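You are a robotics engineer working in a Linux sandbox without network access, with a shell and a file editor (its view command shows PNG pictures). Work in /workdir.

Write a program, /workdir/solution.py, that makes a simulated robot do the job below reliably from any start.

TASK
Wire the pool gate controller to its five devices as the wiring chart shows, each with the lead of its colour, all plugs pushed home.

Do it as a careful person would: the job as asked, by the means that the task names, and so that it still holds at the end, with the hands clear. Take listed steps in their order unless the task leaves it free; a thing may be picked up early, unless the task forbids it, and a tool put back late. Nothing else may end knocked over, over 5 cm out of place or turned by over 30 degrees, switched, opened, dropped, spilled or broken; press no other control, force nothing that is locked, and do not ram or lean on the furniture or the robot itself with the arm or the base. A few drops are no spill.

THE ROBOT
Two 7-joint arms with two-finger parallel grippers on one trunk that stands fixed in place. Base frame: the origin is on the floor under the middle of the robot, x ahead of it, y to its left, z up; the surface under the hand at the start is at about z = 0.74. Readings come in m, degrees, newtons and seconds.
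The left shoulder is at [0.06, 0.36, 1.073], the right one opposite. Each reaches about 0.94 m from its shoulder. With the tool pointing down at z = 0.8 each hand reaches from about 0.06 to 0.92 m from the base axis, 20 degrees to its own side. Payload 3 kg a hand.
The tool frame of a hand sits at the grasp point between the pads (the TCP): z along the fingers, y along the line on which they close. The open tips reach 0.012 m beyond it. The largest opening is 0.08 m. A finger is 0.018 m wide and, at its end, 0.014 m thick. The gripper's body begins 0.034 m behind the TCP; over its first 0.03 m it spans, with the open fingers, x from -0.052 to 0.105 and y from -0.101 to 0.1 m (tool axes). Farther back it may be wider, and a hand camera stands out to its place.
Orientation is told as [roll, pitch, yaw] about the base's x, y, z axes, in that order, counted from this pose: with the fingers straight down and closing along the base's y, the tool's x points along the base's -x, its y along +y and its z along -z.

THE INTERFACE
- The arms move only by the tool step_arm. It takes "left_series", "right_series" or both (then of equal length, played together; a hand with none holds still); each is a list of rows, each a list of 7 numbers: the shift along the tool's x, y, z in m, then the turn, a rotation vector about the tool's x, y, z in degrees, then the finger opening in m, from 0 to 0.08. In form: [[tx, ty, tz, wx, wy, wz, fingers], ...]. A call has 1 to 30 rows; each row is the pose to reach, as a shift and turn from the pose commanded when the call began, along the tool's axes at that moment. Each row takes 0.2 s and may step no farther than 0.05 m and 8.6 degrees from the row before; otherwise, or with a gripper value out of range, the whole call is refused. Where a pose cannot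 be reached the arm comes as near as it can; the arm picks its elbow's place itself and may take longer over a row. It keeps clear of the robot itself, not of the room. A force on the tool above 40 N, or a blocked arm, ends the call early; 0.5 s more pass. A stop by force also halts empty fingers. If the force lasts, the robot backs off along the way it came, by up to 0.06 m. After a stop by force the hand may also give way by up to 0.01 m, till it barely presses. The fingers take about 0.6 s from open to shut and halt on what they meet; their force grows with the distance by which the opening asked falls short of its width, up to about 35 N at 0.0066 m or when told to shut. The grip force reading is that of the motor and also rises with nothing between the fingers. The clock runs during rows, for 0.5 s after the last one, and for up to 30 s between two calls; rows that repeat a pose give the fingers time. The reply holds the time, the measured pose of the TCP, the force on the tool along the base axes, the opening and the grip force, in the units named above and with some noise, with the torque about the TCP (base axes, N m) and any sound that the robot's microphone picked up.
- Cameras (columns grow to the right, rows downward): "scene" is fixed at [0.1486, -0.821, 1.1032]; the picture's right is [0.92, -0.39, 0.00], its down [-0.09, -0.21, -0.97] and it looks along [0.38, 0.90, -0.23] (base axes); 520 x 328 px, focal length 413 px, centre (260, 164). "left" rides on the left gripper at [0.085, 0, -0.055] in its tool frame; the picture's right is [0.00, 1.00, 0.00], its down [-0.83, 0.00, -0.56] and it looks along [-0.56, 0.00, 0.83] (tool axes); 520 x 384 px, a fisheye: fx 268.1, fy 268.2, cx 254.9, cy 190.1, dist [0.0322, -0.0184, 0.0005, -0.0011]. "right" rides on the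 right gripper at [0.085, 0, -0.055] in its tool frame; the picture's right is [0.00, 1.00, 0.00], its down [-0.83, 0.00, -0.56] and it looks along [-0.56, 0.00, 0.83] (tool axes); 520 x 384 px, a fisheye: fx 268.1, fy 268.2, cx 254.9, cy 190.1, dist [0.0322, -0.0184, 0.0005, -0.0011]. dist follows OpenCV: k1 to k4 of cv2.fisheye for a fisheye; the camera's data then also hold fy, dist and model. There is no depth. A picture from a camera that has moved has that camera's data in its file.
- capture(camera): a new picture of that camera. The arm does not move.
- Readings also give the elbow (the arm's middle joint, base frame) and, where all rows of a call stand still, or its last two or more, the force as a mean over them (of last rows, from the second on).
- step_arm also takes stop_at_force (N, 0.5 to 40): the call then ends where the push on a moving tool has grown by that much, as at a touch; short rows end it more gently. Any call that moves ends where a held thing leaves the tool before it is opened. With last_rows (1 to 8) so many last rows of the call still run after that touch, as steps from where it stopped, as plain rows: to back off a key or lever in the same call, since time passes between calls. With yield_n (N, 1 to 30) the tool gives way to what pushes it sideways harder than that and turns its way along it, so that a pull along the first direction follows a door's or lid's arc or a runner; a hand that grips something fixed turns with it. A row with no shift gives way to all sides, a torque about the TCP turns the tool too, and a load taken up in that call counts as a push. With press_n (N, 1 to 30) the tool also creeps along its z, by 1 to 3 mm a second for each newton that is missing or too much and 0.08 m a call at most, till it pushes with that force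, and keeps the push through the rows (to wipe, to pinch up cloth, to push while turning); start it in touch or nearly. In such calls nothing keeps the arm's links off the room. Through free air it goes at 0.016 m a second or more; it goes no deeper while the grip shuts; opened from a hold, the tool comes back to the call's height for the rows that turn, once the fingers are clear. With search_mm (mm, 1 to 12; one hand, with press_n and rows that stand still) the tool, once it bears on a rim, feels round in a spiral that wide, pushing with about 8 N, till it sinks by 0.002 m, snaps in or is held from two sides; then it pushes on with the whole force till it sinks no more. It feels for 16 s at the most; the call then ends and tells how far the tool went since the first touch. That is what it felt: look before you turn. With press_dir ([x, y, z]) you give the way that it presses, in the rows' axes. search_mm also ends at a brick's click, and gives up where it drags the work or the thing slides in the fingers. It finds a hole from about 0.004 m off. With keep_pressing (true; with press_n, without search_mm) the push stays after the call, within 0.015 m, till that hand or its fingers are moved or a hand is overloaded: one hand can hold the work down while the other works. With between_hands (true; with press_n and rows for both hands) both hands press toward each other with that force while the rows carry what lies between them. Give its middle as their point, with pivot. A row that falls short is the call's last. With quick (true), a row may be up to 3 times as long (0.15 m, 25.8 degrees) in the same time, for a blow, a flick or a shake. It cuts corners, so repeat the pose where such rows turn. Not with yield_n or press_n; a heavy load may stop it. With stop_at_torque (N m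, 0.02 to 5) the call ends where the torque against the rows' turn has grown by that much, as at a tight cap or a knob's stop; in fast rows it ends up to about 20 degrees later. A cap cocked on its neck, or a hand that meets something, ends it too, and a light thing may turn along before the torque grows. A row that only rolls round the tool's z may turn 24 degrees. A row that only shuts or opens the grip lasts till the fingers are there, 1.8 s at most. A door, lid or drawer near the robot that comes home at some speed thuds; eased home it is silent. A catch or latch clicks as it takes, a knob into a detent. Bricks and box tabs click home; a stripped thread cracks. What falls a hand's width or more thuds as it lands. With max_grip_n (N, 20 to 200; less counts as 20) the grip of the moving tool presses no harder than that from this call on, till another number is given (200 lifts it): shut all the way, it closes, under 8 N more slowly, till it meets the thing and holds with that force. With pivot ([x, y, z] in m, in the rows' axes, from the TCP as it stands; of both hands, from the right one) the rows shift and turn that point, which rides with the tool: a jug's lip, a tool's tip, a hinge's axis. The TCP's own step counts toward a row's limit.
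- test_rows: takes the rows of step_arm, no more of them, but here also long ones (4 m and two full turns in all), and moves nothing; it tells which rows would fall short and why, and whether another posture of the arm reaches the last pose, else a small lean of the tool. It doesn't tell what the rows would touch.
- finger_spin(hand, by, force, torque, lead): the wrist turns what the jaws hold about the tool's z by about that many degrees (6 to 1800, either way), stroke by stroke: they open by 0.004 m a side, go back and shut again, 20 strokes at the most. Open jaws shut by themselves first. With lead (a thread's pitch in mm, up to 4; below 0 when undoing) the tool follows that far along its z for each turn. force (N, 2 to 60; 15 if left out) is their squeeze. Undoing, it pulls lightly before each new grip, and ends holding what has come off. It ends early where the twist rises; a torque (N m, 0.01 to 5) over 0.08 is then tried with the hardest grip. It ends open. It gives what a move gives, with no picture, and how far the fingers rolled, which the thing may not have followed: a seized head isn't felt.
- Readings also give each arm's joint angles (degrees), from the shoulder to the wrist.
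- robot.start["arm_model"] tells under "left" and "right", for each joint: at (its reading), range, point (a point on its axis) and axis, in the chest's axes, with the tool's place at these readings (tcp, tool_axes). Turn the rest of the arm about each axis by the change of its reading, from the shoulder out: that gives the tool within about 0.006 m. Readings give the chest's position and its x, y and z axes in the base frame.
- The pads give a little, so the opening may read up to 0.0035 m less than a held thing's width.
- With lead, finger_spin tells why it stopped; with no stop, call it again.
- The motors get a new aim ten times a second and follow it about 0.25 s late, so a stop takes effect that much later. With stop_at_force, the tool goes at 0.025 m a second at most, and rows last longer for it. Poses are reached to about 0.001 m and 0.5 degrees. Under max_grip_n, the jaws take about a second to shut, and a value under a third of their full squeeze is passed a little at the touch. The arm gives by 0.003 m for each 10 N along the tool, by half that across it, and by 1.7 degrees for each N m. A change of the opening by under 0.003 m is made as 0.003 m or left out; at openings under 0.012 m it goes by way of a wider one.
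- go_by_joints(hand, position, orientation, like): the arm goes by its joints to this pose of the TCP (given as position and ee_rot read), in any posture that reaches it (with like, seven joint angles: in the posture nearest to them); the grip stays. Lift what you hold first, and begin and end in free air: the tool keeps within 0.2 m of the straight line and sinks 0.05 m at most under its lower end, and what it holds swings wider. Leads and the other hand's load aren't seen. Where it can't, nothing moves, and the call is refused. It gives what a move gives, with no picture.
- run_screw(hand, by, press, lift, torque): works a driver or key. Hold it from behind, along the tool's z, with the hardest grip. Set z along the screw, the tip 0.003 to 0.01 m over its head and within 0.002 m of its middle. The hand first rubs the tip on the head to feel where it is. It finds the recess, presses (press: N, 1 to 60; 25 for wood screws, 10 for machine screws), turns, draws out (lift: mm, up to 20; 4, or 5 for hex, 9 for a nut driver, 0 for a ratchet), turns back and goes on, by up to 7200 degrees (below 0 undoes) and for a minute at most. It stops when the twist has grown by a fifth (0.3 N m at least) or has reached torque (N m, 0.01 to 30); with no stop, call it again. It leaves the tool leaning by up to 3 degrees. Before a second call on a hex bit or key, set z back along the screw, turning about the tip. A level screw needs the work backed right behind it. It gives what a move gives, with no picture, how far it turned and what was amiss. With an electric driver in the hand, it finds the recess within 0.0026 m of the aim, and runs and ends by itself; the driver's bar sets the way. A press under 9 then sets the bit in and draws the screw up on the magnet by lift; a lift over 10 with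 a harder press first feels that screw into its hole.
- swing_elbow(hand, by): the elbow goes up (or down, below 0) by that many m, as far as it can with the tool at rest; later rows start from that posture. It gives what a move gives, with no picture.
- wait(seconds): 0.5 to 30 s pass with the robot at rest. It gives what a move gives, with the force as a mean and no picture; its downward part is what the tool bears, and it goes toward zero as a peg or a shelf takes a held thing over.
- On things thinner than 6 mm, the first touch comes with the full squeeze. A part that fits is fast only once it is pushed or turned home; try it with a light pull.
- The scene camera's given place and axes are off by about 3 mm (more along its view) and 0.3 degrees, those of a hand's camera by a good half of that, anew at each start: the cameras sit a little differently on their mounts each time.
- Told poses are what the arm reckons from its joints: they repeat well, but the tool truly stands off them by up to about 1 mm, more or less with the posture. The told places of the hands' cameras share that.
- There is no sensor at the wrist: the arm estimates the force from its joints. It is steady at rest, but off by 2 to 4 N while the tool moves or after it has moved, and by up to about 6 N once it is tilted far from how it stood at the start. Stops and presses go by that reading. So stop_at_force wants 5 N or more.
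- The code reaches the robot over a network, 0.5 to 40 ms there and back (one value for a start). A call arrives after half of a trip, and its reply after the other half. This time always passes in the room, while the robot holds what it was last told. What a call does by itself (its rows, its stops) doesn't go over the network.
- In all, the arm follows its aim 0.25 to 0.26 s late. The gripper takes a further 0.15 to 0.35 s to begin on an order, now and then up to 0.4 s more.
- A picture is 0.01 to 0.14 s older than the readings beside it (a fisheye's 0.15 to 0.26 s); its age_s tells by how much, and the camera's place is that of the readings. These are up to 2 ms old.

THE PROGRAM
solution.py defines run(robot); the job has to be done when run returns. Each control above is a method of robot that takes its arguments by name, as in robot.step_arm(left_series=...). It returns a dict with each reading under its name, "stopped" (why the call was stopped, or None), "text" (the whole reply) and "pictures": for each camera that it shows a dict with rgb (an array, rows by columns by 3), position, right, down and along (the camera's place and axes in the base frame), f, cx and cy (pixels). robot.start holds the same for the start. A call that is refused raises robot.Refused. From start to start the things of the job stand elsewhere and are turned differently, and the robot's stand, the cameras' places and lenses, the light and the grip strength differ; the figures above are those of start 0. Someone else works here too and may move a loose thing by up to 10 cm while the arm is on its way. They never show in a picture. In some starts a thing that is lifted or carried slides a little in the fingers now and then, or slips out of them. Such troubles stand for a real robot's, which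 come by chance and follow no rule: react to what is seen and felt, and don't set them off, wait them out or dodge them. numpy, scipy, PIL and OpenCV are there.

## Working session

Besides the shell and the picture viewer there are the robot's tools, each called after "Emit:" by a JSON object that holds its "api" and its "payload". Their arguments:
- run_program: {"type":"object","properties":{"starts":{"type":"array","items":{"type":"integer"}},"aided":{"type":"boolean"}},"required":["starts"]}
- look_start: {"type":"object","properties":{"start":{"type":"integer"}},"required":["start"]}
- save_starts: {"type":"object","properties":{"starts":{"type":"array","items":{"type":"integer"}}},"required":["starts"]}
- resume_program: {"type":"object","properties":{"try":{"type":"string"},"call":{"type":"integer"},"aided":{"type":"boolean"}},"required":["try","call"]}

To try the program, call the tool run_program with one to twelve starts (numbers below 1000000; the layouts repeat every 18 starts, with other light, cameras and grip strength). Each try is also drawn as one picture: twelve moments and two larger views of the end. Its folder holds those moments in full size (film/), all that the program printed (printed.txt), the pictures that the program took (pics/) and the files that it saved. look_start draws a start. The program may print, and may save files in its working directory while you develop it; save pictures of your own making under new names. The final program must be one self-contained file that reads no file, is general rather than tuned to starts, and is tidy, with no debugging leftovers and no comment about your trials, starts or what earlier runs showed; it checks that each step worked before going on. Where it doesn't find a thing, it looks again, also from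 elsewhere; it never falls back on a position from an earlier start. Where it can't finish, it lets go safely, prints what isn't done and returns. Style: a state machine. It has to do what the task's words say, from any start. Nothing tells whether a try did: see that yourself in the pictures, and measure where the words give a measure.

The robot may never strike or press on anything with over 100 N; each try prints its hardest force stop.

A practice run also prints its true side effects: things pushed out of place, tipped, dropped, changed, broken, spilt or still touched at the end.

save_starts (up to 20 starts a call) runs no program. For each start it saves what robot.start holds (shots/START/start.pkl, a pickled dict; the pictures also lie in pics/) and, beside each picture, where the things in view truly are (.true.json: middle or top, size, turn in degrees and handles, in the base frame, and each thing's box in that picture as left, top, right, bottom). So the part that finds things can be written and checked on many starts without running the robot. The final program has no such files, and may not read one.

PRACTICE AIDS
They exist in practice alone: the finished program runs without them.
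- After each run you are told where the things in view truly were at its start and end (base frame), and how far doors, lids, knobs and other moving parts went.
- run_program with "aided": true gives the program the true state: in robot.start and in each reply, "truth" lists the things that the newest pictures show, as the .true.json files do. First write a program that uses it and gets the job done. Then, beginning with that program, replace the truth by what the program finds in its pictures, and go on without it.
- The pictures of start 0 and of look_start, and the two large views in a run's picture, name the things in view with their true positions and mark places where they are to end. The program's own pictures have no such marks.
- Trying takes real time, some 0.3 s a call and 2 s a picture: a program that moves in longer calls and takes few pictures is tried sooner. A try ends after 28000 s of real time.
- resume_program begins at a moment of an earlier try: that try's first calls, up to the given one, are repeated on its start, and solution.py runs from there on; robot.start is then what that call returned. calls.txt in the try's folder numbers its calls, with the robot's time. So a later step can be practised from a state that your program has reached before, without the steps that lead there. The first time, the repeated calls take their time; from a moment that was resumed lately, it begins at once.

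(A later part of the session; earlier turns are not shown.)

```bash
cd /workdir; ls; wc src/*; grep -c leant runs/036_*/log.txt; cat mk.sh
```

```text
aims.py
aimset.pkl
aimtruth.pkl
cal.pkl
cand.pkl
crop.py
dev.py
dev2.py
e0.py
e1.py
e2.py
e3.py
ed.py
exp1.py
gaptruth.pkl
geo.py
kin.py
lastpic.py
ld.py
lg.py
lib0.py
mk.sh
mont.py
ov.py
p1.py
p2.py
p3.py
p4.py
p5.py
pics
pitchres.pkl
pp.pkl
pr_e.pkl
pr_f.pkl
pr_fe.pkl
pr_fea.pkl
pr_feab.pkl
pr_feabc.pkl
pr_feabcj.pkl
pr_feabj.pkl
pr_x.pkl
r36.pkl
rs.py
runs
shots
solution.py
src
src_017
src_020
src_026
src_027
src_033
src_034
src_036
st.py
start0
sv.py
t1.py
t10.py
t11.py
t12.py
t13.py
t14.py
t15.py
t16.py
t17.py
t18.py
t19.py
t2.py
t20.py
t21.py
t22.py
t23.py
t24.py
t25.py
t26.py
t27.py
t28.py
t29.py
t3.py
t30.py
t31.py
t32.py
t33.py
t34.py
t35.py
t36.py
t4.py
t5.py
t6.py
t7.py
t8.py
t9.py
v
w1.py
w2.py
w3.py
w4.py
w5.py
w6.py
x1.py
x2.py
x2.sh
x2b.py
xp.py
xr.py
  232  1086  9647 src/a_base.py
  161  1066  8201 src/b_panel.py
  150   768  7437 src/c_arm.py
  326  2203 18040 src/d_sight.py
  306  2022 16972 src/e_plan.py
  574  3154 28875 src/f_job.py
 1749 10299 89172 total
runs/036_start70/log.txt:0
runs/036_start72/log.txt:0
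runs/036_start73/log.txt:0
runs/036_start76/log.txt:0
runs/036_start78/log.txt:0
runs/036_start79/log.txt:0
runs/036_start80/log.txt:0
runs/036_start82/log.txt:0
runs/036_start86/log.txt:0
runs/036_start87/log.txt:0
runs/036_start90/log.txt:0
runs/036_start99/log.txt:0
cat src/[a-f]_*.py dev.py "$@" > solution.py
```

```bash
cd /workdir; cat src/a_base.py src/b_panel.py
```

```text
"""Wire the pool gate controller to its five devices.

Lengths are in metres, angles in degrees.  The panel frame has its origin on
the table under the controller's middle socket, x into the panel, y to the
left and z up.
"""
import collections
import functools
import itertools

import cv2
import numpy as np
from scipy import ndimage
from scipy.optimize import least_squares
from scipy.spatial.transform import Rotation

HANDS = ("left", "right")
SIDE = {"left": 1.0, "right": -1.0}
UP = np.array([0.0, 0.0, 1.0])
TOOL_DOWN = np.diag([-1.0, 1.0, -1.0])
TABLE_Z = 0.74


# ---------------------------------------------------------------- geometry

def turn(axis, angle):
    return Rotation.from_euler(axis, angle, degrees=True).as_matrix()


def turn_by(vector):
    return Rotation.from_rotvec(vector, degrees=True).as_matrix()


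def turn_between(start, end):
    """Rotation vector, in the outer frame, that takes one orientation to another."""
    return Rotation.from_matrix(end @ start.T).as_rotvec(degrees=True)


def heading(yaw):
    return np.array([np.cos(np.radians(yaw)), np.sin(np.radians(yaw)), 0.0])


def bearing(way):
    return np.degrees(np.arctan2(way[1], way[0]))


def wrap(angle):
    return (angle + 180.0) % 360.0 - 180.0


def camera_behind(lean, yaw):
    """Fingers lean towards `yaw`; the camera trails and looks ahead."""
    return turn("z", yaw) @ turn("y", -lean) @ TOOL_DOWN


@functools.lru_cache(maxsize=None)
def camera_ahead(lean, yaw):
    """Fingers lean towards `yaw`; the camera leads and looks down."""
    return camera_behind(lean, yaw) @ turn("z", 180)


class Frame:
    """An upright frame, given by its place and turn in the base frame."""

    def __init__(self, x=0.0, y=0.0, z=0.0, yaw=0.0):
        self.origin, self.yaw, self.axes = np.array([x, y, z], float), yaw, turn("z", yaw)

    def to_base(self, points):
        return np.asarray(points, float) @ self.axes.T + self.origin

    def from_base(self, points):
        return (np.asarray(points, float) - self.origin) @ self.axes


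def grid_of(x, y, z):
    """Points of a plane, in rows and columns; one of the three coordinates is a single number."""
    return np.stack(np.meshgrid(x, y, z, indexing="ij"), -1).squeeze()


def ray_box(origin, rays, low, high):
    """Distance at which each ray enters an axis-aligned box, inf if it misses."""
    inverse = 1.0 / np.where(np.abs(rays) < 1e-9, 1e-9, rays)
    a, b = (np.asarray(low) - origin) * inverse, (np.asarray(high) - origin) * inverse
    enter, leave = np.minimum(a, b).max(-1), np.maximum(a, b).min(-1)
    return np.where((enter <= leave) & (leave > 0), enter, np.inf)


def box_distance(points, low, high):
    """Signed distance of points from an axis-aligned box."""
    excess = np.maximum(np.asarray(low) - points, points - np.asarray(high))
    return np.linalg.norm(np.maximum(excess, 0), axis=-1) + np.minimum(excess.max(-1), 0)


# ----------------------------------------------------------------- cameras

LENS_AT = np.array([0.085, 0.0, -0.055])
LENS_TILT = 34.2
LENS_AXES = np.array([[0.0, 1.0, 0.0],
                      [-np.cos(np.radians(LENS_TILT)), 0.0, -np.sin(np.radians(LENS_TILT))],
                      [-np.sin(np.radians(LENS_TILT)), 0.0, np.cos(np.radians(LENS_TILT))]])


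class View:
    """One picture of a hand's fisheye camera.

    `mount` is the camera's error on its mount: a shift and a rotation vector
    in the camera's own axes.  Places are given in `frame`.
    """

    _pixel_rays = {}
    _free_pixels = {}

    def __init__(self, picture, hand, opening, mount, frame):
        self.rgb = np.asarray(picture["rgb"])
        self.hand, self.opening = hand, opening
        self.told_place = np.array(picture["position"], float)
        u, _, vt = np.linalg.svd(np.array([picture[k] for k in ("right", "down", "along")], float))
        self.told_axes = u @ vt
        self.focal = np.array([picture["f"], picture.get("fy", picture["f"])])
        self.centre = np.array([picture["cx"], picture["cy"]])
        self.dist = np.array(picture["dist"], float)
        self.settle(mount, frame)

    def settle(self, mount, frame):
        self.place = frame.from_base(self.told_place + mount[:3] @ self.told_axes)
        self.axes = turn_by(mount[3:]).T @ self.told_axes @ frame.axes

    def _stretch(self, angle):
        k, a = self.dist, angle * angle
        return 1 + a * (k[0] + a * (k[1] + a * (k[2] + a * k[3])))

    def project(self, points):
        q = (np.asarray(points, float) - self.place) @ self.axes.T
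        radius = np.maximum(np.hypot(q[..., 0], q[..., 1]), 1e-9)
        angle = np.minimum(np.arctan2(radius, q[..., 2]), 1.5)
        return q[..., :2] * (angle * self._stretch(angle) / radius)[..., None] * self.focal + self.centre

    def _lens_rays(self, pixels):
        m = (np.asarray(pixels, float) - self.centre) / self.focal
        seen = np.maximum(np.linalg.norm(m, axis=-1), 1e-9)
        angle = seen
        for _ in range(5):
            angle = seen / self._stretch(angle)
        return np.concatenate([m * (np.sin(angle) / seen)[..., None], np.cos(angle)[..., None]], -1)

    def _all_lens_rays(self):
        if self.hand not in View._pixel_rays:
            rows, columns = self.rgb.shape[:2]
            grid = np.dstack(np.meshgrid(np.arange(columns), np.arange(rows)))
            View._pixel_rays[self.hand] = self._lens_rays(grid).astype(np.float32)
        return View._pixel_rays[self.hand]

    def rays(self, pixels=None):
        return (self._all_lens_rays() if pixels is None else self._lens_rays(pixels)) @ self.axes

    def on_level(self, pixels, z):
        rays = self.rays(pixels)
        return self.place + rays * ((z - self.place[2]) / np.minimum(rays[..., 2], -1e-3))[..., None]

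    def free(self):
        """Pixels that show the room, not the hand or the rim of the lens."""
        key = self.hand, round(self.opening * 500)
        if key not in View._free_pixels:
            lens = self._all_lens_rays()
            rays, half = lens @ LENS_AXES, self.opening / 2
            hidden = lens[..., 2] < np.cos(np.radians(59))
            for low, high in (([-0.02, -0.11, -0.12], [0.02, 0.11, -0.032]),
                              ([-0.011, half - 0.003, -0.012], [0.011, half + 0.017, 0.014]),
                              ([-0.013, half + 0.001, -0.04], [0.013, half + 0.029, -0.008])):
                for mirror in ([1, 1, 1], [1, -1, 1]):
                    hidden |= np.isfinite(ray_box(LENS_AT, rays * mirror, low, high))
            View._free_pixels[key] = ~hidden
        return View._free_pixels[key]

    def sample(self, image, points):
        """Values of an image of this view at the places of 3D points (a 2D grid of them)."""
        at = self.project(points).astype(np.float32)
        return cv2.remap(np.asarray(image, np.float32), at[..., 0], at[..., 1], cv2.INTER_LINEAR)

    def grey(self):
        return self.rgb.astype(np.float32).mean(2)


# -------------------------------------------------------------------- arms

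# All work is done in one family of postures, with the elbow out to the side.
ELBOW_OUT = np.array([-55.0, 52.0, 62.0, 130.0, -90.0, 55.0, -45.0])
WORK_LOW = np.array([-150.0, 15.0, -20.0, 25.0, -156.0, 12.0, -195.0])
WORK_HIGH = np.array([60.0, 92.0, 150.0, 161.0, 30.0, 160.0, 108.0])


class Chain:
    """Kinematics of one arm."""

    def __init__(self, start, hand, frame):
        model, chest = start["arm_model"][hand], np.array(start["chest position"])
        self.zero, self.limits = np.array(model["at"]), np.array(model["range"])
        self.points, self.tcp = frame.from_base(chest + model["point"]), frame.from_base(chest + model["tcp"])
        self.tool = (model["tool_axes"] @ frame.axes).T
        axes = model["axis"] @ frame.axes
        self.axes = axes / np.linalg.norm(axes, axis=1, keepdims=True)

    def forward(self, joints):
        """Tool place and orientation, and each joint's point and axis."""
        turns = turn_by(self.axes * (joints - self.zero)[:, None])
        rotation, shift, points, axes = np.eye(3), np.zeros(3), [], []
        for point, axis, own in zip(self.points, self.axes, turns):
            points.append(rotation @ point + shift)
            axes.append(rotation @ axis)
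            shift = shift + rotation @ (point - own @ point)
            rotation = rotation @ own
        return rotation @ self.tcp + shift, rotation @ self.tool, np.array(points), np.array(axes)

    def solve(self, place, orientation, joints, low, high, like=None):
        """Joint angles within the limits for a pose, or None.  They are drawn towards `like`."""
        joints = np.clip(joints, low, high)
        for step in range(60):
            at, facing, points, axes = self.forward(joints)
            miss = np.r_[place - at, 0.3 * np.radians(turn_between(facing, orientation))]
            settling = like is None or step > 20
            if settling and np.linalg.norm(miss) < 3e-4:
                return joints
            jacobian, moving = np.vstack([np.cross(axes, at - points).T, 0.3 * axes.T]), np.ones(7)
            for _ in range(2):
                used = jacobian * moving
                inverse = used.T @ np.linalg.inv(used @ used.T + 1e-4 * np.eye(6))
                change = np.degrees(inverse @ miss)
                if not settling:
                    change += 0.3 * (np.diag(moving) - inverse @ used) @ (like - joints)
                moving *= ~((joints <= low) & (change < 0) | (joints >= high) & (change > 0))
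            joints = np.clip(joints + change * min(1.0, 15.0 / max(np.abs(change).max(), 1e-9)), low, high)
        return None


# ------------------------------------------------------------------- panel

SOCKET_HEIGHT = 0.050
BOARD = (np.array([0.060, -0.43, 0.0]), np.array([0.085, 0.43, 0.47]))

# Housings from left to right: middle, width, height, grey value of the face.
HOUSINGS = {"power supply": (0.335, 0.105, 0.090, 75),
            "card reader": (0.215, 0.070, 0.120, 35),
            "controller": (0.000, 0.250, 0.140, 135),
            "exit button": (-0.210, 0.070, 0.116, 130),
            "gate strike": (-0.295, 0.045, 0.130, 135),
            "network box": (-0.375, 0.070, 0.084, 190)}
PORTS = {"EXIT": 0.090, "POWER": 0.045, "NETWORK": 0.0, "STRIKE": -0.045, "READER": -0.090}

# The wiring chart: lead colour, controller port, device, kind of plug.
CHART = {"green": ("EXIT", "exit button", "jack"),
         "red": ("POWER", "power supply", "barrel"),
         "yellow": ("NETWORK", "network box", "flat"),
         "orange": ("STRIKE", "gate strike", "barrel"),
         "blue": ("READER", "card reader", "flat")}

# Width, height and length of each kind of plug's metal tip.
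TIPS = {"jack": (0.0035, 0.0035, 0.014), "barrel": (0.0055, 0.0055, 0.010), "flat": (0.0117, 0.008, 0.013)}


# Every socket by name: its place along the panel and the lead that belongs in it.
SOCKETS = {}
for _colour, (_port, _device, _) in CHART.items():
    SOCKETS[_device] = HOUSINGS[_device][0], _colour
    SOCKETS[_port] = PORTS[_port], _colour


def socket_place(name):
    return np.array([0.0, SOCKETS[name][0], SOCKET_HEIGHT])


def fixed_boxes(seated=()):
    """Low and high corners of the board, the housings and what stands out from them."""
    boxes = [BOARD] + [([0.0, y - width / 2, 0.0], [0.06, y + width / 2, height])
                       for y, width, height, _ in HOUSINGS.values()]
    for name, half, bottom, top, depth in (("exit button", 0.018, 0.07, 0.106, 0.014),
                                           ("gate strike", 0.014, 0.074, 0.114, 0.008)):
        boxes.append(([-depth, HOUSINGS[name][0] - half, bottom], [0.0, HOUSINGS[name][0] + half, top]))
    return boxes + [(socket_place(name) - [0.048, 0.008, 0.008], socket_place(name) + [0.0, 0.008, 0.008])
                    for name in seated]


def draw_panel(y, z):
    """Grey sketch of the panel's front at the given places, and where it is defined."""
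    y, z = np.meshgrid(y, z)
    sketch = np.where(z < 0.02, 95.0, 65.0)

    def paint(middle, width, bottom, top, grey):
        sketch[(np.abs(y - middle) <= width / 2) & (z >= bottom) & (z <= top)] = grey

    for name, (middle, width, height, grey) in HOUSINGS.items():
        paint(middle, width, 0.0, height, grey)
        if name != "controller":
            paint(middle, min(0.054, width - 0.006), 0.006, 0.031, max(140, grey))
    paint(0.0, 0.170, 0.108, 0.128, 55)
    paint(0.0, 0.222, 0.069, 0.083, 150)
    paint(0.0, 0.185, 0.011, 0.023, 100)
    paint(HOUSINGS["exit button"][0], 0.030, 0.073, 0.103, 70)
    paint(HOUSINGS["gate strike"][0], 0.028, 0.074, 0.114, 65)
    sketch[z < 0] = 130
    return sketch.astype(np.float32)


def find_panel(views):
    """Sweep a sketch of the panel over the room; return the best place and its correlation."""
    def sweep(xs, ys, yaws, pitch):
        z = np.arange(0.128, -0.012, -pitch)
        own = np.arange(-0.42, 0.39, pitch)
        wide = ys[0] + own[0] + pitch * np.arange(len(own) + round((ys[1] - ys[0]) / pitch))
        sketch = cv2.GaussianBlur(draw_panel(own, z), (0, 0), 1.0)
        ones, best = np.ones_like(sketch), (-1.0, None)
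        images = [np.dstack([cv2.GaussianBlur(v.grey(), (0, 0), 250 * pitch), v.free()]) for v in views]
        for x, yaw in itertools.product(xs, yaws):
            grid, total = Frame(x, 0.0, TABLE_Z, yaw).to_base(grid_of(0.0, wide, z).swapaxes(0, 1)), 0.0
            for view, image in zip(views, images):
                grey, seen = np.moveaxis(view.sample(image, grid), -1, 0)
                seen = (seen > 0.99).astype(np.float32)
                n, g, gg, s, ss, gs = (cv2.matchTemplate(a, b, cv2.TM_CCORR)[0].astype(float) for a, b in (
                    (seen, ones), (seen * grey, ones), (seen * grey ** 2, ones),
                    (seen, sketch), (seen, sketch ** 2), (seen * grey, sketch)))
                n = np.maximum(n, 1)
                spread = np.sqrt(np.maximum(gg - g * g / n, 4 * n) * np.maximum(ss - s * s / n, 4 * n))
                total = total + (gs - g * s / n) / spread * np.minimum(1, n / (0.5 * sketch.size))
            k = int(np.argmax(total))
            if total[k] / len(views) > best[0]:
                best = total[k] / len(views), (x, ys[0] + k * pitch, yaw)
        return best

    _, (x, y, yaw) = sweep(np.arange(0.48, 0.95, 0.015), (-0.3, 0.35), np.arange(-12, 13, 3), 0.008)
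    score, (x, y, yaw) = sweep(x + np.arange(-4, 5) * 0.004, (y - 0.024, y + 0.024),
                               yaw + np.arange(-4, 5) * 0.6, 0.003)
    return Frame(*Frame(x, 0.0, TABLE_Z, yaw).to_base([0.0, y, 0.0]), yaw), score


def peak(scores):
    """Column, row and height of the highest inner peak, to a fraction of a cell."""
    row, column = np.unravel_index(np.argmax(scores[1:-1, 1:-1]), np.subtract(scores.shape, 2))
    near = scores[row:row + 3, column:column + 3]
    offsets = [np.clip((a - c) / min(2 * (a - 2 * b + c), -1e-9), -1, 1) for a, b, c in (near[1], near[:, 1])]
    return column + 1 + offsets[0], row + 1 + offsets[1], near[1, 1]


def sight_socket(view, name, reach):
    """Pixel at which a view shows an empty socket, or None."""
    pitch, (_, middle, level) = 0.0005, socket_place(name)
    kind = CHART[SOCKETS[name][1]][2]
    half = 32 if name == "card reader" else 21 if kind == "flat" else 15
    y, z = np.abs(np.meshgrid(*[pitch * np.arange(-half, half + 1)] * 2))
    width, height, _ = np.add(TIPS[kind], 0.001) / 2
    if name == "card reader":
        shape = np.abs(np.maximum(y, z) - 0.0118) < 0.0016
    else:
        shape = (y > width) | (z > height) if kind == "flat" else np.hypot(y, z) > width
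    steps = pitch * np.arange(-half - round(reach / pitch), half + round(reach / pitch) + 1)
    grid = grid_of(0.0, middle + steps, level + steps).swapaxes(0, 1)
    sight = view.place - socket_place(name)
    if np.linalg.norm(sight) > min(0.4, -sight[0] / 0.42):
        return None
    grey, free = np.moveaxis(view.sample(np.dstack([view.grey(), view.free()]), grid), -1, 0)
    template = cv2.GaussianBlur(shape.astype(np.float32), (0, 0), 1.6)
    scores = cv2.matchTemplate(np.ascontiguousarray(grey), template, cv2.TM_CCOEFF_NORMED)
    column, row, score = peak(scores)
    if score < 0.7 or free[int(row):int(row) + 2 * half, int(column):int(column) + 2 * half].mean() < 0.9:
        return None
    return view.project([0.0, middle + steps[half] + pitch * column, level + steps[half] + pitch * row])


def calibrate(views, panel, level_spread):
    """Fit the panel's place and both cameras' mounts to the sockets seen in the views.

    Returns the panel, the mounts and the number of sightings that agree with them.
    """
    spread = np.array([0.002, 0.002, 0.003, 0.2, 0.2, 0.2] * 2)

    def unpack(values):
        frame, mounts = Frame(*values[:3] / 1000, values[3]), dict(zip(HANDS, (values[4:] * spread).reshape(2, 6)))
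        for view in views:
            view.settle(mounts[view.hand], frame)
        return frame, mounts

    def misses(values):
        unpack(values)
        return np.array([view.project(socket_place(name)) - pixel for view, name, pixel in sightings])

    values = first = np.r_[panel.origin * 1000, panel.yaw, np.zeros(12)]
    for reach in (0.012, 0.004):
        panel, mounts = unpack(values)
        sightings = [(view, name, sight_socket(view, name, reach)) for view in views for name in SOCKETS]
        sightings = [sighting for sighting in sightings if sighting[2] is not None]
        if len(sightings) < 8:
            return panel, mounts, 0
        values = least_squares(lambda v: np.r_[misses(v).ravel() / 0.5, v[4:], (v - first)[2] / 1000 / level_spread],
                               values, loss="soft_l1", f_scale=1.5).x
    return *unpack(values), int((np.linalg.norm(misses(values), axis=1) < 1.5).sum())
```

```bash
cd /workdir; cat src/c_arm.py src/d_sight.py
```

```text
class Trouble(Exception):
    """A move did not go as planned."""


class Arm:
    """Moves one hand and keeps track of the pose last commanded."""

    def __init__(self, robot, hand):
        self.robot, self.hand, self.side = robot, hand, SIDE[hand]
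        self.reply, self.frame, self.heard = robot.start, Frame(), set()
        self.opening = min(0.08, self.read("grip_width"))
        self.place, self.facing = self.measured()
        self.settle(np.zeros(6), self.frame)

    def settle(self, mount, frame):
        """Work in `frame` from now on, with this correction for the camera's mount."""
        self.place = frame.from_base(self.frame.to_base(self.place))
        self.facing = frame.axes.T @ self.frame.axes @ self.facing
        self.mount, self.frame, self.chain = mount, frame, Chain(self.robot.start, self.hand, frame)
        self._reachable = {}

    def read(self, name):
        return self.reply[f"{self.hand}_{name}"]

    def measured(self):
        return (self.frame.from_base(self.read("position")),
                self.frame.axes.T @ turn("xyz", self.read("ee_rot")) @ TOOL_DOWN)

    def force(self):
        return self.read("force") @ self.frame.axes

    def posture(self, place, facing, onward=()):
        """Working joint angles for a pose, from which the arm can go on through more poses; else None."""
        for wrist in (0.0, 90.0, -90.0):
            joints = self.chain.solve(place, facing, ELBOW_OUT + np.eye(7)[6] * wrist, WORK_LOW, WORK_HIGH, ELBOW_OUT)
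            if self.follow(onward, joints) is not None:
                return joints
        return None

    def follow(self, poses, joints):
        """Joint angles after gliding from `joints` through some poses, or None if a joint runs out."""
        for place, facing in poses:
            joints = None if joints is None else self.chain.solve(place, facing, joints, WORK_LOW, WORK_HIGH)
        return joints

    def reaches(self, place, facing, onward=()):
        key = len(onward), *np.round(np.r_[place / 0.02, facing[:, 1:].ravel() / 0.12]).astype(int)
        if key not in self._reachable:
            self._reachable[key] = self.posture(place, facing, onward) is not None
        return self._reachable[key]

    def swing(self, place, facing, joints=None, splits=3):
        """Go to a pose in free air by the joints, keeping near the straight line."""
        joints = self.posture(place, facing) if joints is None else joints
        if joints is None:
            return self.glide((place, facing))
        now, line = np.array(self.read("joint angles")), place - self.place
        way = np.array([self.chain.forward(q)[0] for q in np.linspace(now, joints, 9)]) - self.place
        share = np.clip(way @ line / max(line @ line, 1e-9), 0, 1)
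        if splits and np.linalg.norm(way - share[:, None] * line, axis=1).max() > 0.03:
            middle, (low, high) = self.place + line / 2, self.chain.limits.T
            between = self.chain.forward((now + joints) / 2)[1]
            halfway = self.chain.solve(middle, between, (now + joints) / 2, low + 4, high - 4)
            if halfway is not None:
                return (self.swing(middle, between, halfway, splits - 1)
                        and self.swing(place, facing, joints, splits - 1))
        angles = Rotation.from_matrix(self.frame.axes @ facing @ TOOL_DOWN).as_euler("xyz", degrees=True)
        try:
            self.reply = self._call("go_by_joints", hand=self.hand, position=self.frame.to_base(place).tolist(),
                                    orientation=angles.tolist(), like=joints.tolist())
        except self.robot.Refused:
            return self.glide((place, facing))
        return self._arrived(place, facing)

    def glide(self, *poses, stride=0.04, twist=7.0, opening=None, hold=0, **options):
        """Go straight through (place, orientation) poses; tell whether the last was reached."""
        self.opening = self.opening if opening is None else opening
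        path = [(self.place, self.facing)]
        for place, facing in poses:
            begin, first = path[-1]
            shift, spin = place - begin, turn_between(first, facing)
            count = int(np.ceil(max(np.linalg.norm(shift) / stride, np.linalg.norm(spin) / twist, 1)))
            path += [(begin + shift * k / count, turn_by(spin * k / count) @ first) for k in range(1, count + 1)]
        path = path[1:] + path[-1:] * hold
        for part in (path[k:k + 30] for k in range(0, len(path), 30)):
            rows = [np.r_[(place - self.place) @ self.facing, turn_between(self.facing, facing) @ self.facing,
                          self.opening].tolist() for place, facing in part]
            self.reply = self._call("step_arm", **{f"{self.hand}_series": rows}, **options)
            if not self._arrived(*part[-1], pressed="press_n" in options):
                return False
        return True

    def tow(self, poses, force):
        """Go slowly through poses with a lead in the jaws; give way where it twice holds the hand back."""
        for pose in poses:
            begin, stop = self.place, None
            while not self.glide(pose, stride=0.025, stop_at_force=force):
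                if not self.reply["stopped"] and self.swing(*pose):
                    break
                if "force" not in (self.reply["stopped"] or ""):
                    return False
                if stop and (np.linalg.norm(self.place - stop[0])
                             + np.linalg.norm(turn_between(self.facing, stop[1])) / 1000) < 0.015:
                    way = begin - self.place
                    self.shift(way * min(1.0, 0.05 / max(np.linalg.norm(way), 1e-9)), stride=0.02)
                    return False
                stop = self.place, self.facing
        return True

    def shift(self, by, **options):
        return self.glide((self.place + by, self.facing), **options)

    def grip(self, opening):
        self.glide(opening=opening, hold=2)
        return self.read("grip_width")

    def press(self, direction, force, *poses, hold=6, **options):
        self.glide(*poses, hold=hold, press_n=force, press_dir=(direction @ self.facing).tolist(), **options)

    def look(self):
        self.reply = self._call("wait", seconds=0.5)
        self.place, self.facing = self.measured()
        picture = self._call("capture", camera=self.hand)["pictures"][self.hand]
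        return View(picture, self.hand, self.read("grip_width"), self.mount, self.frame)

    def _call(self, control, **arguments):
        reply = getattr(self.robot, control)(**arguments)
        for line in reply.get("text", "").splitlines():
            if line.startswith("heard"):
                self.heard |= {sound for sound in ("snap", "pop") if sound in line}
        return reply

    def _arrived(self, place, facing, pressed=False):
        at, now = self.measured()
        there = (not self.reply["stopped"] and np.linalg.norm(at - place) < 0.004
                 and np.linalg.norm(turn_between(now, facing)) < 3)
        self.place, self.facing = (place, facing) if there and not pressed else (at, now)
        return there


def camera_at(eye, facing):
    """Tool pose that puts the camera at `eye`."""
    return eye - facing @ LENS_AT, facing


def outlook(y, height=0.27):
    """Tool pose from which the camera sees the table from its edge to the panel."""
    return camera_at(np.array([-0.2, y, height]), camera_behind(-10, 0))


# ------------------------------------------------------------ seeing leads

# Hue and usual saturation of each lead, with the table taken as neutral.
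TINTS = {"red": (27.7, 1.15), "orange": (43.3, 0.95), "yellow": (71.5, 0.75),
         "green": (163.5, 0.55), "blue": (-112.5, 0.72)}
TABLE_EDGE = -0.27
BODY_HALF = np.array([0.0135, 0.0075, 0.0075])
BOOT_END = -0.023
CABLE_RADIUS = 0.0022
STATIONS = np.arange(-0.032, 0.023, 0.001)


def corners(low, high):
    return np.array(list(itertools.product(*zip(low, high))))


BODY_POINTS = np.vstack([corners(-half, half) for half in BODY_HALF - 0.002 * (1 - np.eye(3))])
BOOT_POINTS = np.vstack([corners([x, -r, -r], [x, r, r]) for x, r in ((-0.012, 0.0045), (BOOT_END - 0.004, 0.003))])


def tip_points(colour):
    width, height, length = TIPS[CHART[colour][2]]
    return corners([BODY_HALF[0], -width / 2, -height / 2], [BODY_HALF[0] + length, width / 2, height / 2])


class Picture:
    """A view with the leads' colours picked out."""

    def __init__(self, view):
        self.view, self.free = view, view.free()
        ground = view.on_level(None, 0.0)
        table = self.free & (ground[..., 0] < 0) & (ground[..., 0] > TABLE_EDGE) & (np.abs(ground[..., 1]) < 0.55)
        white = np.median(view.rgb[table if table.sum() > 3000 else self.free], axis=0)
        red, green, blue = np.moveaxis((view.rgb / np.maximum(white, 1)).astype(np.float32), -1, 0)
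        self.tint = np.dstack([red - green, (red + green) / 2 - blue])
        smooth = cv2.GaussianBlur(np.dstack([self.tint, (red + green + blue) / 3]), (0, 0), 0.6)
        hue = np.degrees(np.arctan2(smooth[..., 1], smooth[..., 0]))
        saturation = np.hypot(smooth[..., 0], smooth[..., 1]) / (smooth[..., 2] + 0.05)
        off = np.array([np.abs(wrap(hue - own)) for own, _ in TINTS.values()])
        self.cover = {colour: ((off.argmin(0) == k) & (off[k] < 25)) * np.clip(saturation / usual * 3 - 0.6, 0, 1)
                      for k, (colour, (_, usual)) in enumerate(TINTS.items())}

    def foreign(self, colour):
        """Cover by the leads of all other colours."""
        return np.max([cover for other, cover in self.cover.items() if other != colour], axis=0)

    def strength(self, colour):
        """How much of a colour each pixel holds; it mixes linearly at edges."""
        return self.tint @ heading(TINTS[colour][0])[:2].astype(np.float32)


def read_pixels(image, pixels):
    return ndimage.map_coordinates(image, np.moveaxis(pixels, -1, 0)[::-1], output=float, order=1)


class Plug:
    """A plug's place (the middle of its body) and axes (x towards the tip)."""

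    def __init__(self, colour, place, axes):
        self.colour, self.place, self.axes = colour, np.array(place, float), axes
        self.yaw, self.pitch = bearing(axes[:, 0]), np.degrees(np.arcsin(axes[2, 0]))
        self.cable, self.socket, self.covered, self.seen = None, None, None, True

    def points(self, own):
        return np.asarray(own) @ self.axes.T + self.place

    def changed(self, change):
        """The plug shifted (in mm) and turned, both in its own axes."""
        return Plug(self.colour, self.points(change[:3] / 1000), self.axes @ turn_by(change[3:]))

    def pitched(self, angle, about=0.0):
        """The plug with its tip raised by an angle, turned about a point that far ahead of its middle."""
        axes = self.axes @ turn("y", -angle)
        return Plug(self.colour, self.place + about * (self.axes - axes)[:, 0], axes)


def outline_edges(picture, plug, reach):
    """Where a picture shows the edge of a plug's body near its expected outline.

    Returns points of the body, their outward normals and the pixels found
    for them, and the number of points that were looked for.
    """
    view = picture.view
    pixels = view.project(plug.points(BODY_POINTS))
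    ring = cv2.convexHull(pixels.astype(np.float32), returnPoints=False)[:, 0]
    own, normals = [], []
    for a, b in zip(ring, np.roll(ring, -1)):
        edge = pixels[b] - pixels[a]
        count = int(np.linalg.norm(edge) / 1.5)
        own += [BODY_POINTS[a] + (BODY_POINTS[b] - BODY_POINTS[a]) * (k + 0.5) / count for k in range(count)]
        normals += [np.array([edge[1], -edge[0]]) / max(np.linalg.norm(edge), 1e-9)] * count
    own, normals = np.reshape(own, (-1, 3)), np.reshape(normals, (-1, 2))
    at = view.project(plug.points(own))
    wanted = read_pixels(picture.free, at) > 0.5
    for part in (BOOT_POINTS, tip_points(plug.colour)):
        shape = cv2.convexHull(view.project(plug.points(part)).astype(np.float32))
        wanted &= np.array([cv2.pointPolygonTest(shape, tuple(p), True) < -1 for p in at], bool)
    own, normals, at = own[wanted], normals[wanted], at[wanted]

    span = max(reach * view.focal[0] / np.linalg.norm(plug.place - view.place), 1.5) + 2
    steps = np.arange(-span, span + 0.01, 0.5)
    lines = at[:, None] + steps[:, None] * normals[:, None]
    level, cover = read_pixels(picture.strength(plug.colour), lines), read_pixels(picture.cover[plug.colour], lines)
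    each = np.arange(len(at))
    best = np.argmax((level[:, :-8] - level[:, 8:]) * (cover[:, :-8] > 0.5) * (cover[:, 8:] < 0.5)
                     + 0.5 * (level[:, 3:-5] - level[:, 5:-3]), axis=1)
    window = level[each[:, None], best[:, None] + np.arange(9)]
    fall = window[:, 0] - window[:, -1]
    inside = np.clip((window - window[:, -1:]) / np.maximum(fall, 1e-6)[:, None], 0, 1).sum(1)
    offset = steps[best] + 0.5 * (inside - 0.5)
    found = (cover[each, best] > 0.5) & (cover[each, best + 8] < 0.5) & (fall > 0.04)
    return own[found], normals[found], (at + offset[:, None] * normals)[found], len(at)


def fit_plug(pictures, guess, spread, reaches=(0.005, 0.002, 0.001)):
    """Fit a plug's outline to pictures, keeping within about `spread` of the guess.

    Returns the plug and the share of its outline that the pictures bear out.
    """
    def misses(change):
        plug = guess.changed(change * spread)
        return np.concatenate([((picture.view.project(plug.points(own)) - found) * normals).sum(1)
                               for picture, (own, normals, found, _) in zip(pictures, edges)])

    change = np.zeros(6)
    for reach in reaches:
        edges = [outline_edges(picture, guess.changed(change * spread), reach) for picture in pictures]
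        change = least_squares(lambda c: np.r_[misses(c) / 0.8, c], change, loss="soft_l1", f_scale=0.8, max_nfev=8).x
    return guess.changed(change * spread), (np.abs(misses(change)) < 1).sum() / max(sum(e[3] for e in edges), 20)


def colour_share(picture, plug):
    """How much of the top of a plug's body has the plug's colour in a picture."""
    top = plug.points(grid_of(np.linspace(-0.011, 0.011, 9), np.linspace(-0.005, 0.005, 5), BODY_HALF[2]))
    return picture.view.sample(picture.cover[plug.colour], top).mean()


def cover_along(picture, plug):
    """How surely, from 0 to 1, another lead lies over a plug at each of its STATIONS."""
    top = grid_of(STATIONS, [-0.004, 0.0, 0.004], BODY_HALF[2])
    top[np.abs(STATIONS) > BODY_HALF[0], :, 1:] = 0.0, 0.002
    foreign = picture.view.sample(picture.foreign(plug.colour), plug.points(top))
    return np.clip(3 * ndimage.uniform_filter1d(foreign, 3, axis=0).max(1) - 1.2, 0, 1)


class Plan:
    """The leads as seen from above, put together from several pictures."""

    PITCH = 0.002
    X, Y = np.arange(TABLE_EDGE, 0.06, PITCH), np.arange(-0.66, 0.66, PITCH)

    def __init__(self, pictures, seated):
        self.pictures, self.boxes = pictures, fixed_boxes(seated)
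        self.cables, self.bodies = self._layer(CABLE_RADIUS, 6), self._layer(BODY_HALF[2], 6)
        # With the pictures weighed more evenly, only cables that lie on the table show in full.
        self.grounded = {colour: layer ** 2 for colour, layer in self._layer(CABLE_RADIUS, 1).items()}

    def _layer(self, z, falloff):
        """Each colour's cover of the level at a height; a picture counts by a power of its nearness."""
        grid = grid_of(self.X, self.Y, z)
        open_table = np.min([box_distance(grid, *box) for box in self.boxes], axis=0) > 0.001
        sums, total = dict.fromkeys(TINTS, 0.0), 1e-9
        for picture in self.pictures:
            view = picture.view
            sight = grid - view.place
            weight = (view.sample(picture.free, grid) > 0.99) * open_table / np.linalg.norm(sight, axis=-1) ** falloff
            for box in self.boxes:
                behind = grid[..., 0] > box[0][0] - 0.01
                weight[behind] *= ray_box(view.place, sight[behind], *box) > 1
            total = total + weight
            for colour in TINTS:
                sums[colour] = sums[colour] + weight * view.sample(picture.cover[colour], grid)
        return {colour: (sums[colour] / total).astype(np.float32) for colour in TINTS}

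    def read(self, layer, points):
        cells = (np.asarray(points)[..., :2] - [self.X[0], self.Y[0]]) / self.PITCH
        return read_pixels(layer, cells[..., ::-1])

    def witnesses(self, place, count=2):
        """The nearest pictures that show a place."""
        showing = [picture for picture in self.pictures if read_pixels(
            picture.free, picture.view.project(place + corners(-BODY_HALF, BODY_HALF))).mean() > 0.7]
        return sorted(showing, key=lambda picture: np.linalg.norm(picture.view.place - place))[:count]

    def find_plugs(self, colour, count):
        """Patches of a colour that may be plugs lying on the table, each with its merit from 0 to 3."""
        left, grid, found = self.bodies[colour].copy(), grid_of(self.X, self.Y, BODY_HALF[2]), []
        for _ in range(count + 4):
            thick = cv2.GaussianBlur(left, (0, 0), 0.005 / self.PITCH)
            if thick.max() < 0.36 or sum(merit > 2.2 for merit, _ in found) >= count:
                break
            plug = self._lay_plug(colour, grid[np.unravel_index(np.argmax(thick), thick.shape)])
            pictures = self.witnesses(plug.place)
            if pictures:
                plug, support = fit_plug(pictures, plug, np.array([4, 4, 0.3, 0.5, 0.5, 8]))
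                found.append((thick.max() + support + colour_share(pictures[0], plug), plug))
            left[box_distance((grid - plug.place) @ plug.axes, [BOOT_END, 0, 0], BODY_HALF * [1, 0, 0]) < 0.015] = 0
        return found

    def find_exit(self, colour):
        """A stand-in for a plug, where its cable runs off the table or between the housings; else None."""
        grid = grid_of(self.X, self.Y, BODY_HALF[2])
        at_edge = 0.004 - np.abs(grid[..., 0] - TABLE_EDGE - 0.01)
        beyond = np.maximum(at_edge, grid[..., 0]) * (self.cables[colour] > 0.6)
        place = grid[np.unravel_index(np.argmax(beyond), beyond.shape)]
        if beyond.max() <= 0:
            return None
        way = self._follow(colour, place, range(0, 360, 30))
        yaw = bearing(place - way[min(2, len(way) - 1)])
        return Plug(colour, place - BOOT_END * heading(yaw), turn("z", yaw))

    def _lay_plug(self, colour, near):
        """The best way to lay a plug's shape over a thick patch of its colour."""
        body = grid_of(np.linspace(-0.011, 0.011, 7), [-0.005, 0.0, 0.005], 0.0).reshape(-1, 3)
        boot = grid_of(np.linspace(-0.03, -0.016, 5), 0.0, 0.0)
        beside = grid_of(np.linspace(-0.011, 0.011, 7), [-0.013, 0.013], 0.0).reshape(-1, 3)
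        ahead = grid_of([0.019, 0.023, 0.028], [-0.003, 0.003], 0.0).reshape(-1, 3)
        yaws = np.arange(-180, 180, 6)
        places = near + grid_of(np.arange(-4, 5) * 0.002, np.arange(-4, 5) * 0.002, 0.0).reshape(-1, 3)
        score = sum(weight * self.read(self.bodies[colour], places[:, None, None]
                                       + part @ turn("z", yaws[:, None]).swapaxes(1, 2)).mean(-1)
                    for weight, part in ((1.5, body), (0.6, boot), (-0.6, beside), (-0.6, ahead)))
        k, j = np.unravel_index(np.argmax(score), score.shape)
        return Plug(colour, places[k], turn("z", yaws[j]))

    def trace_cable(self, plug):
        """Points along a plug's cable: from its boot, or else from the nearest place at which the cable shows."""
        way = self._follow(plug.colour, plug.points([BOOT_END, 0, 0]), [plug.yaw + 180])
        grid = grid_of(self.X, self.Y, CABLE_RADIUS)
        distance = np.linalg.norm(grid - plug.place, axis=-1)
        showing = (self.cables[plug.colour] > 0.35) & (distance > 0.035) & (distance < 0.12)
        if len(way) > 15 or not showing.any():
            return way
        start = grid[showing][np.argmin(distance[showing])]
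        return max(way, self._follow(plug.colour, start, bearing(start - plug.place) + np.arange(-60, 61, 20)), key=len)

    def _follow(self, colour, start, yaws, length=0.36, step=0.006):
        """Follow a cable over the table, setting out in one of some directions, until it is lost."""
        layer = cv2.GaussianBlur(self.cables[colour], (0, 0), 0.8) ** 0.7
        ways = [(0.0, yaw, [np.r_[start[:2], CABLE_RADIUS]]) for yaw in yaws]
        for _ in range(int(length / step)):
            options = [(score - (bend / 40) ** 2, yaw + bend, way + [way[-1] + step * heading(yaw + bend)])
                       for score, yaw, way in ways for bend in range(-30, 31, 10)]
            gains = self.read(layer, [way[-1] for _, _, way in options])
            ways = sorted(((s + g, yaw, way) for (s, yaw, way), g in zip(options, gains)), key=lambda w: -w[0])[:25]
        way = np.array(ways[0][2])
        lost = ndimage.maximum_filter1d(self.read(layer, way), 9, origin=-4) < 0.25
        return way[:max(np.argmax(lost), 1)] if lost.any() else way


def facet_edges(colour):
    """Rows of points along those edges of a plug that show from above."""
    kind = CHART[colour][2]
    half, end = 500 * TIPS[kind][0], 1000 * (BODY_HALF[0] + TIPS[kind][2])
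    along = [([x, side * y, z], [x + 10, side * y, z])
             for side in (1, -1) for y, z in ((5.25, 7.5), (7.5, 5.25)) for x in (-10.5, 0.5)]
    across = [(x, -4.5, 4.5, z) for x, z in ((-13.5, 5.25), (-11.25, 7.5), (11.25, 7.5))]
    if kind == "flat":
        across += [(13.5, -4.5, 4.5, 4.0), (end - 2, -3.5, 3.5, 4.0), (end, -3.5, 3.5, 2.5)]
    else:
        across += [(13.5, -4.5, 4.5, 5.25), (13.5, -5.25, -half - 1, -5.25), (13.5, half + 1, 5.25, -5.25),
                   (end - 0.7, -0.4 * half, 0.4 * half, 0.0)]
    return np.array([np.linspace(*ends, 7) for ends in along + [([x, a, z], [x, b, z]) for x, a, b, z in across]]) / 1000


# How far a held plug may be from a guess, as in Plug.changed, and the changes to try in units of that.
HELD_SPREAD = np.array([4, 1, 2.5, 0.01, 6, 1])
HELD_TRIALS = np.array(list(itertools.product(np.linspace(-1.4, 1.4, 57), np.linspace(-1, 1, 21), np.linspace(-1, 1, 7),
                                              [0], [-0.4, 0, 0.4], [-1, 0, 1])))


def fit_facets(picture, guess):
    """Fit a plug that is seen from close above by the edges of its facets.

    Returns the plug and a score for those edges, which is 0 if the picture shows no such plug.
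    """
    view, edges = picture.view, facet_edges(guess.colour)
    steps, each = np.arange(-400, 401) / 10, np.arange(len(edges))
    image = cv2.GaussianBlur(view.rgb.astype(np.float32), (0, 0), 0.6) / max(view.rgb.mean(), 1)

    def middles(change):
        return view.project(guess.changed(change * HELD_SPREAD).points(edges)).mean(1)

    change = np.zeros(6)
    for trials in (2.5 * HELD_TRIALS, 0.6 * HELD_TRIALS, np.zeros((1, 6))):
        pixels = view.project(guess.changed(change * HELD_SPREAD).points(edges))
        normals = (pixels[:, -1] - pixels[:, 0])[:, ::-1] * [1, -1]
        normals /= np.linalg.norm(normals, axis=1, keepdims=True)
        lines = (pixels[:, None] + steps[:, None, None] * normals[:, None, None]).astype(np.float32)
        profiles = np.array([cv2.remap(image, line, None, cv2.INTER_CUBIC).mean(1) for line in lines])
        strength = np.linalg.norm(np.roll(profiles, 5, 1) - np.roll(profiles, -5, 1), axis=-1)
        slopes = np.array([((middles(change + step) - middles(change)) * normals).sum(1) for step in np.eye(6)])
        cells = np.clip(np.round((trials @ slopes - steps[0]) * 10).astype(int), 20, len(steps) - 21)
        scores = np.sqrt(strength + 0.01)[each, cells].sum(1) - 0.02 * ((change + trials) ** 2).sum(1)
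        best = np.argmax(scores)
        near = np.argmax(strength[each[:, None], cells[best][:, None] + np.arange(-12, 13)], axis=1)
        peaks = cells[best] + near - 12
        weights = np.clip(strength[each, peaks] / 0.1, 0, 1) * (near % 24 > 0)
        found = pixels.mean(1) + steps[peaks, None] * normals
        change = least_squares(lambda c: np.r_[((middles(c) - found) * normals).sum(1) * weights / 0.25, c],
                               change + trials[best], loss="soft_l1").x
    plug = guess.changed(change * HELD_SPREAD)
    return plug, scores[best] * (colour_share(picture, plug) > 0.4 and weights.mean() > 0.35)


def sight_held(picture, guess):
    """The plug in the jaws, which may have swivelled between the pads; None if the picture does not show it."""
    fits = [fit_facets(picture, guess.pitched(angle, -0.008)) for angle in range(-24, 37, 12)]
    plug, score = max(fits, key=lambda fit: fit[1] - min(0.002 * (fit[0].pitch - guess.pitch) ** 2, 0.12))
    return plug if score > 0 else None


def tip_is_level(picture, plug):
    """Whether a flat tip shows its wide side to a camera above it."""
    width, height, length = TIPS["flat"]
    across = np.arange(-45, 46) * 0.0002

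    def edge_strength(wide, high):
        face = plug.points(grid_of(BODY_HALF[0] + length * np.linspace(0.25, 0.8, 8), across, high / 2))
        slope = np.abs(np.gradient(picture.view.sample(picture.view.grey(), face).mean(0)))
        shifts = np.arange(-3, 4) * 0.0002
        return np.sqrt(np.interp(shifts - wide / 2, across, slope) * np.interp(shifts + wide / 2, across, slope)).max()

    return edge_strength(width, height) > 0.7 * edge_strength(height, width)
```

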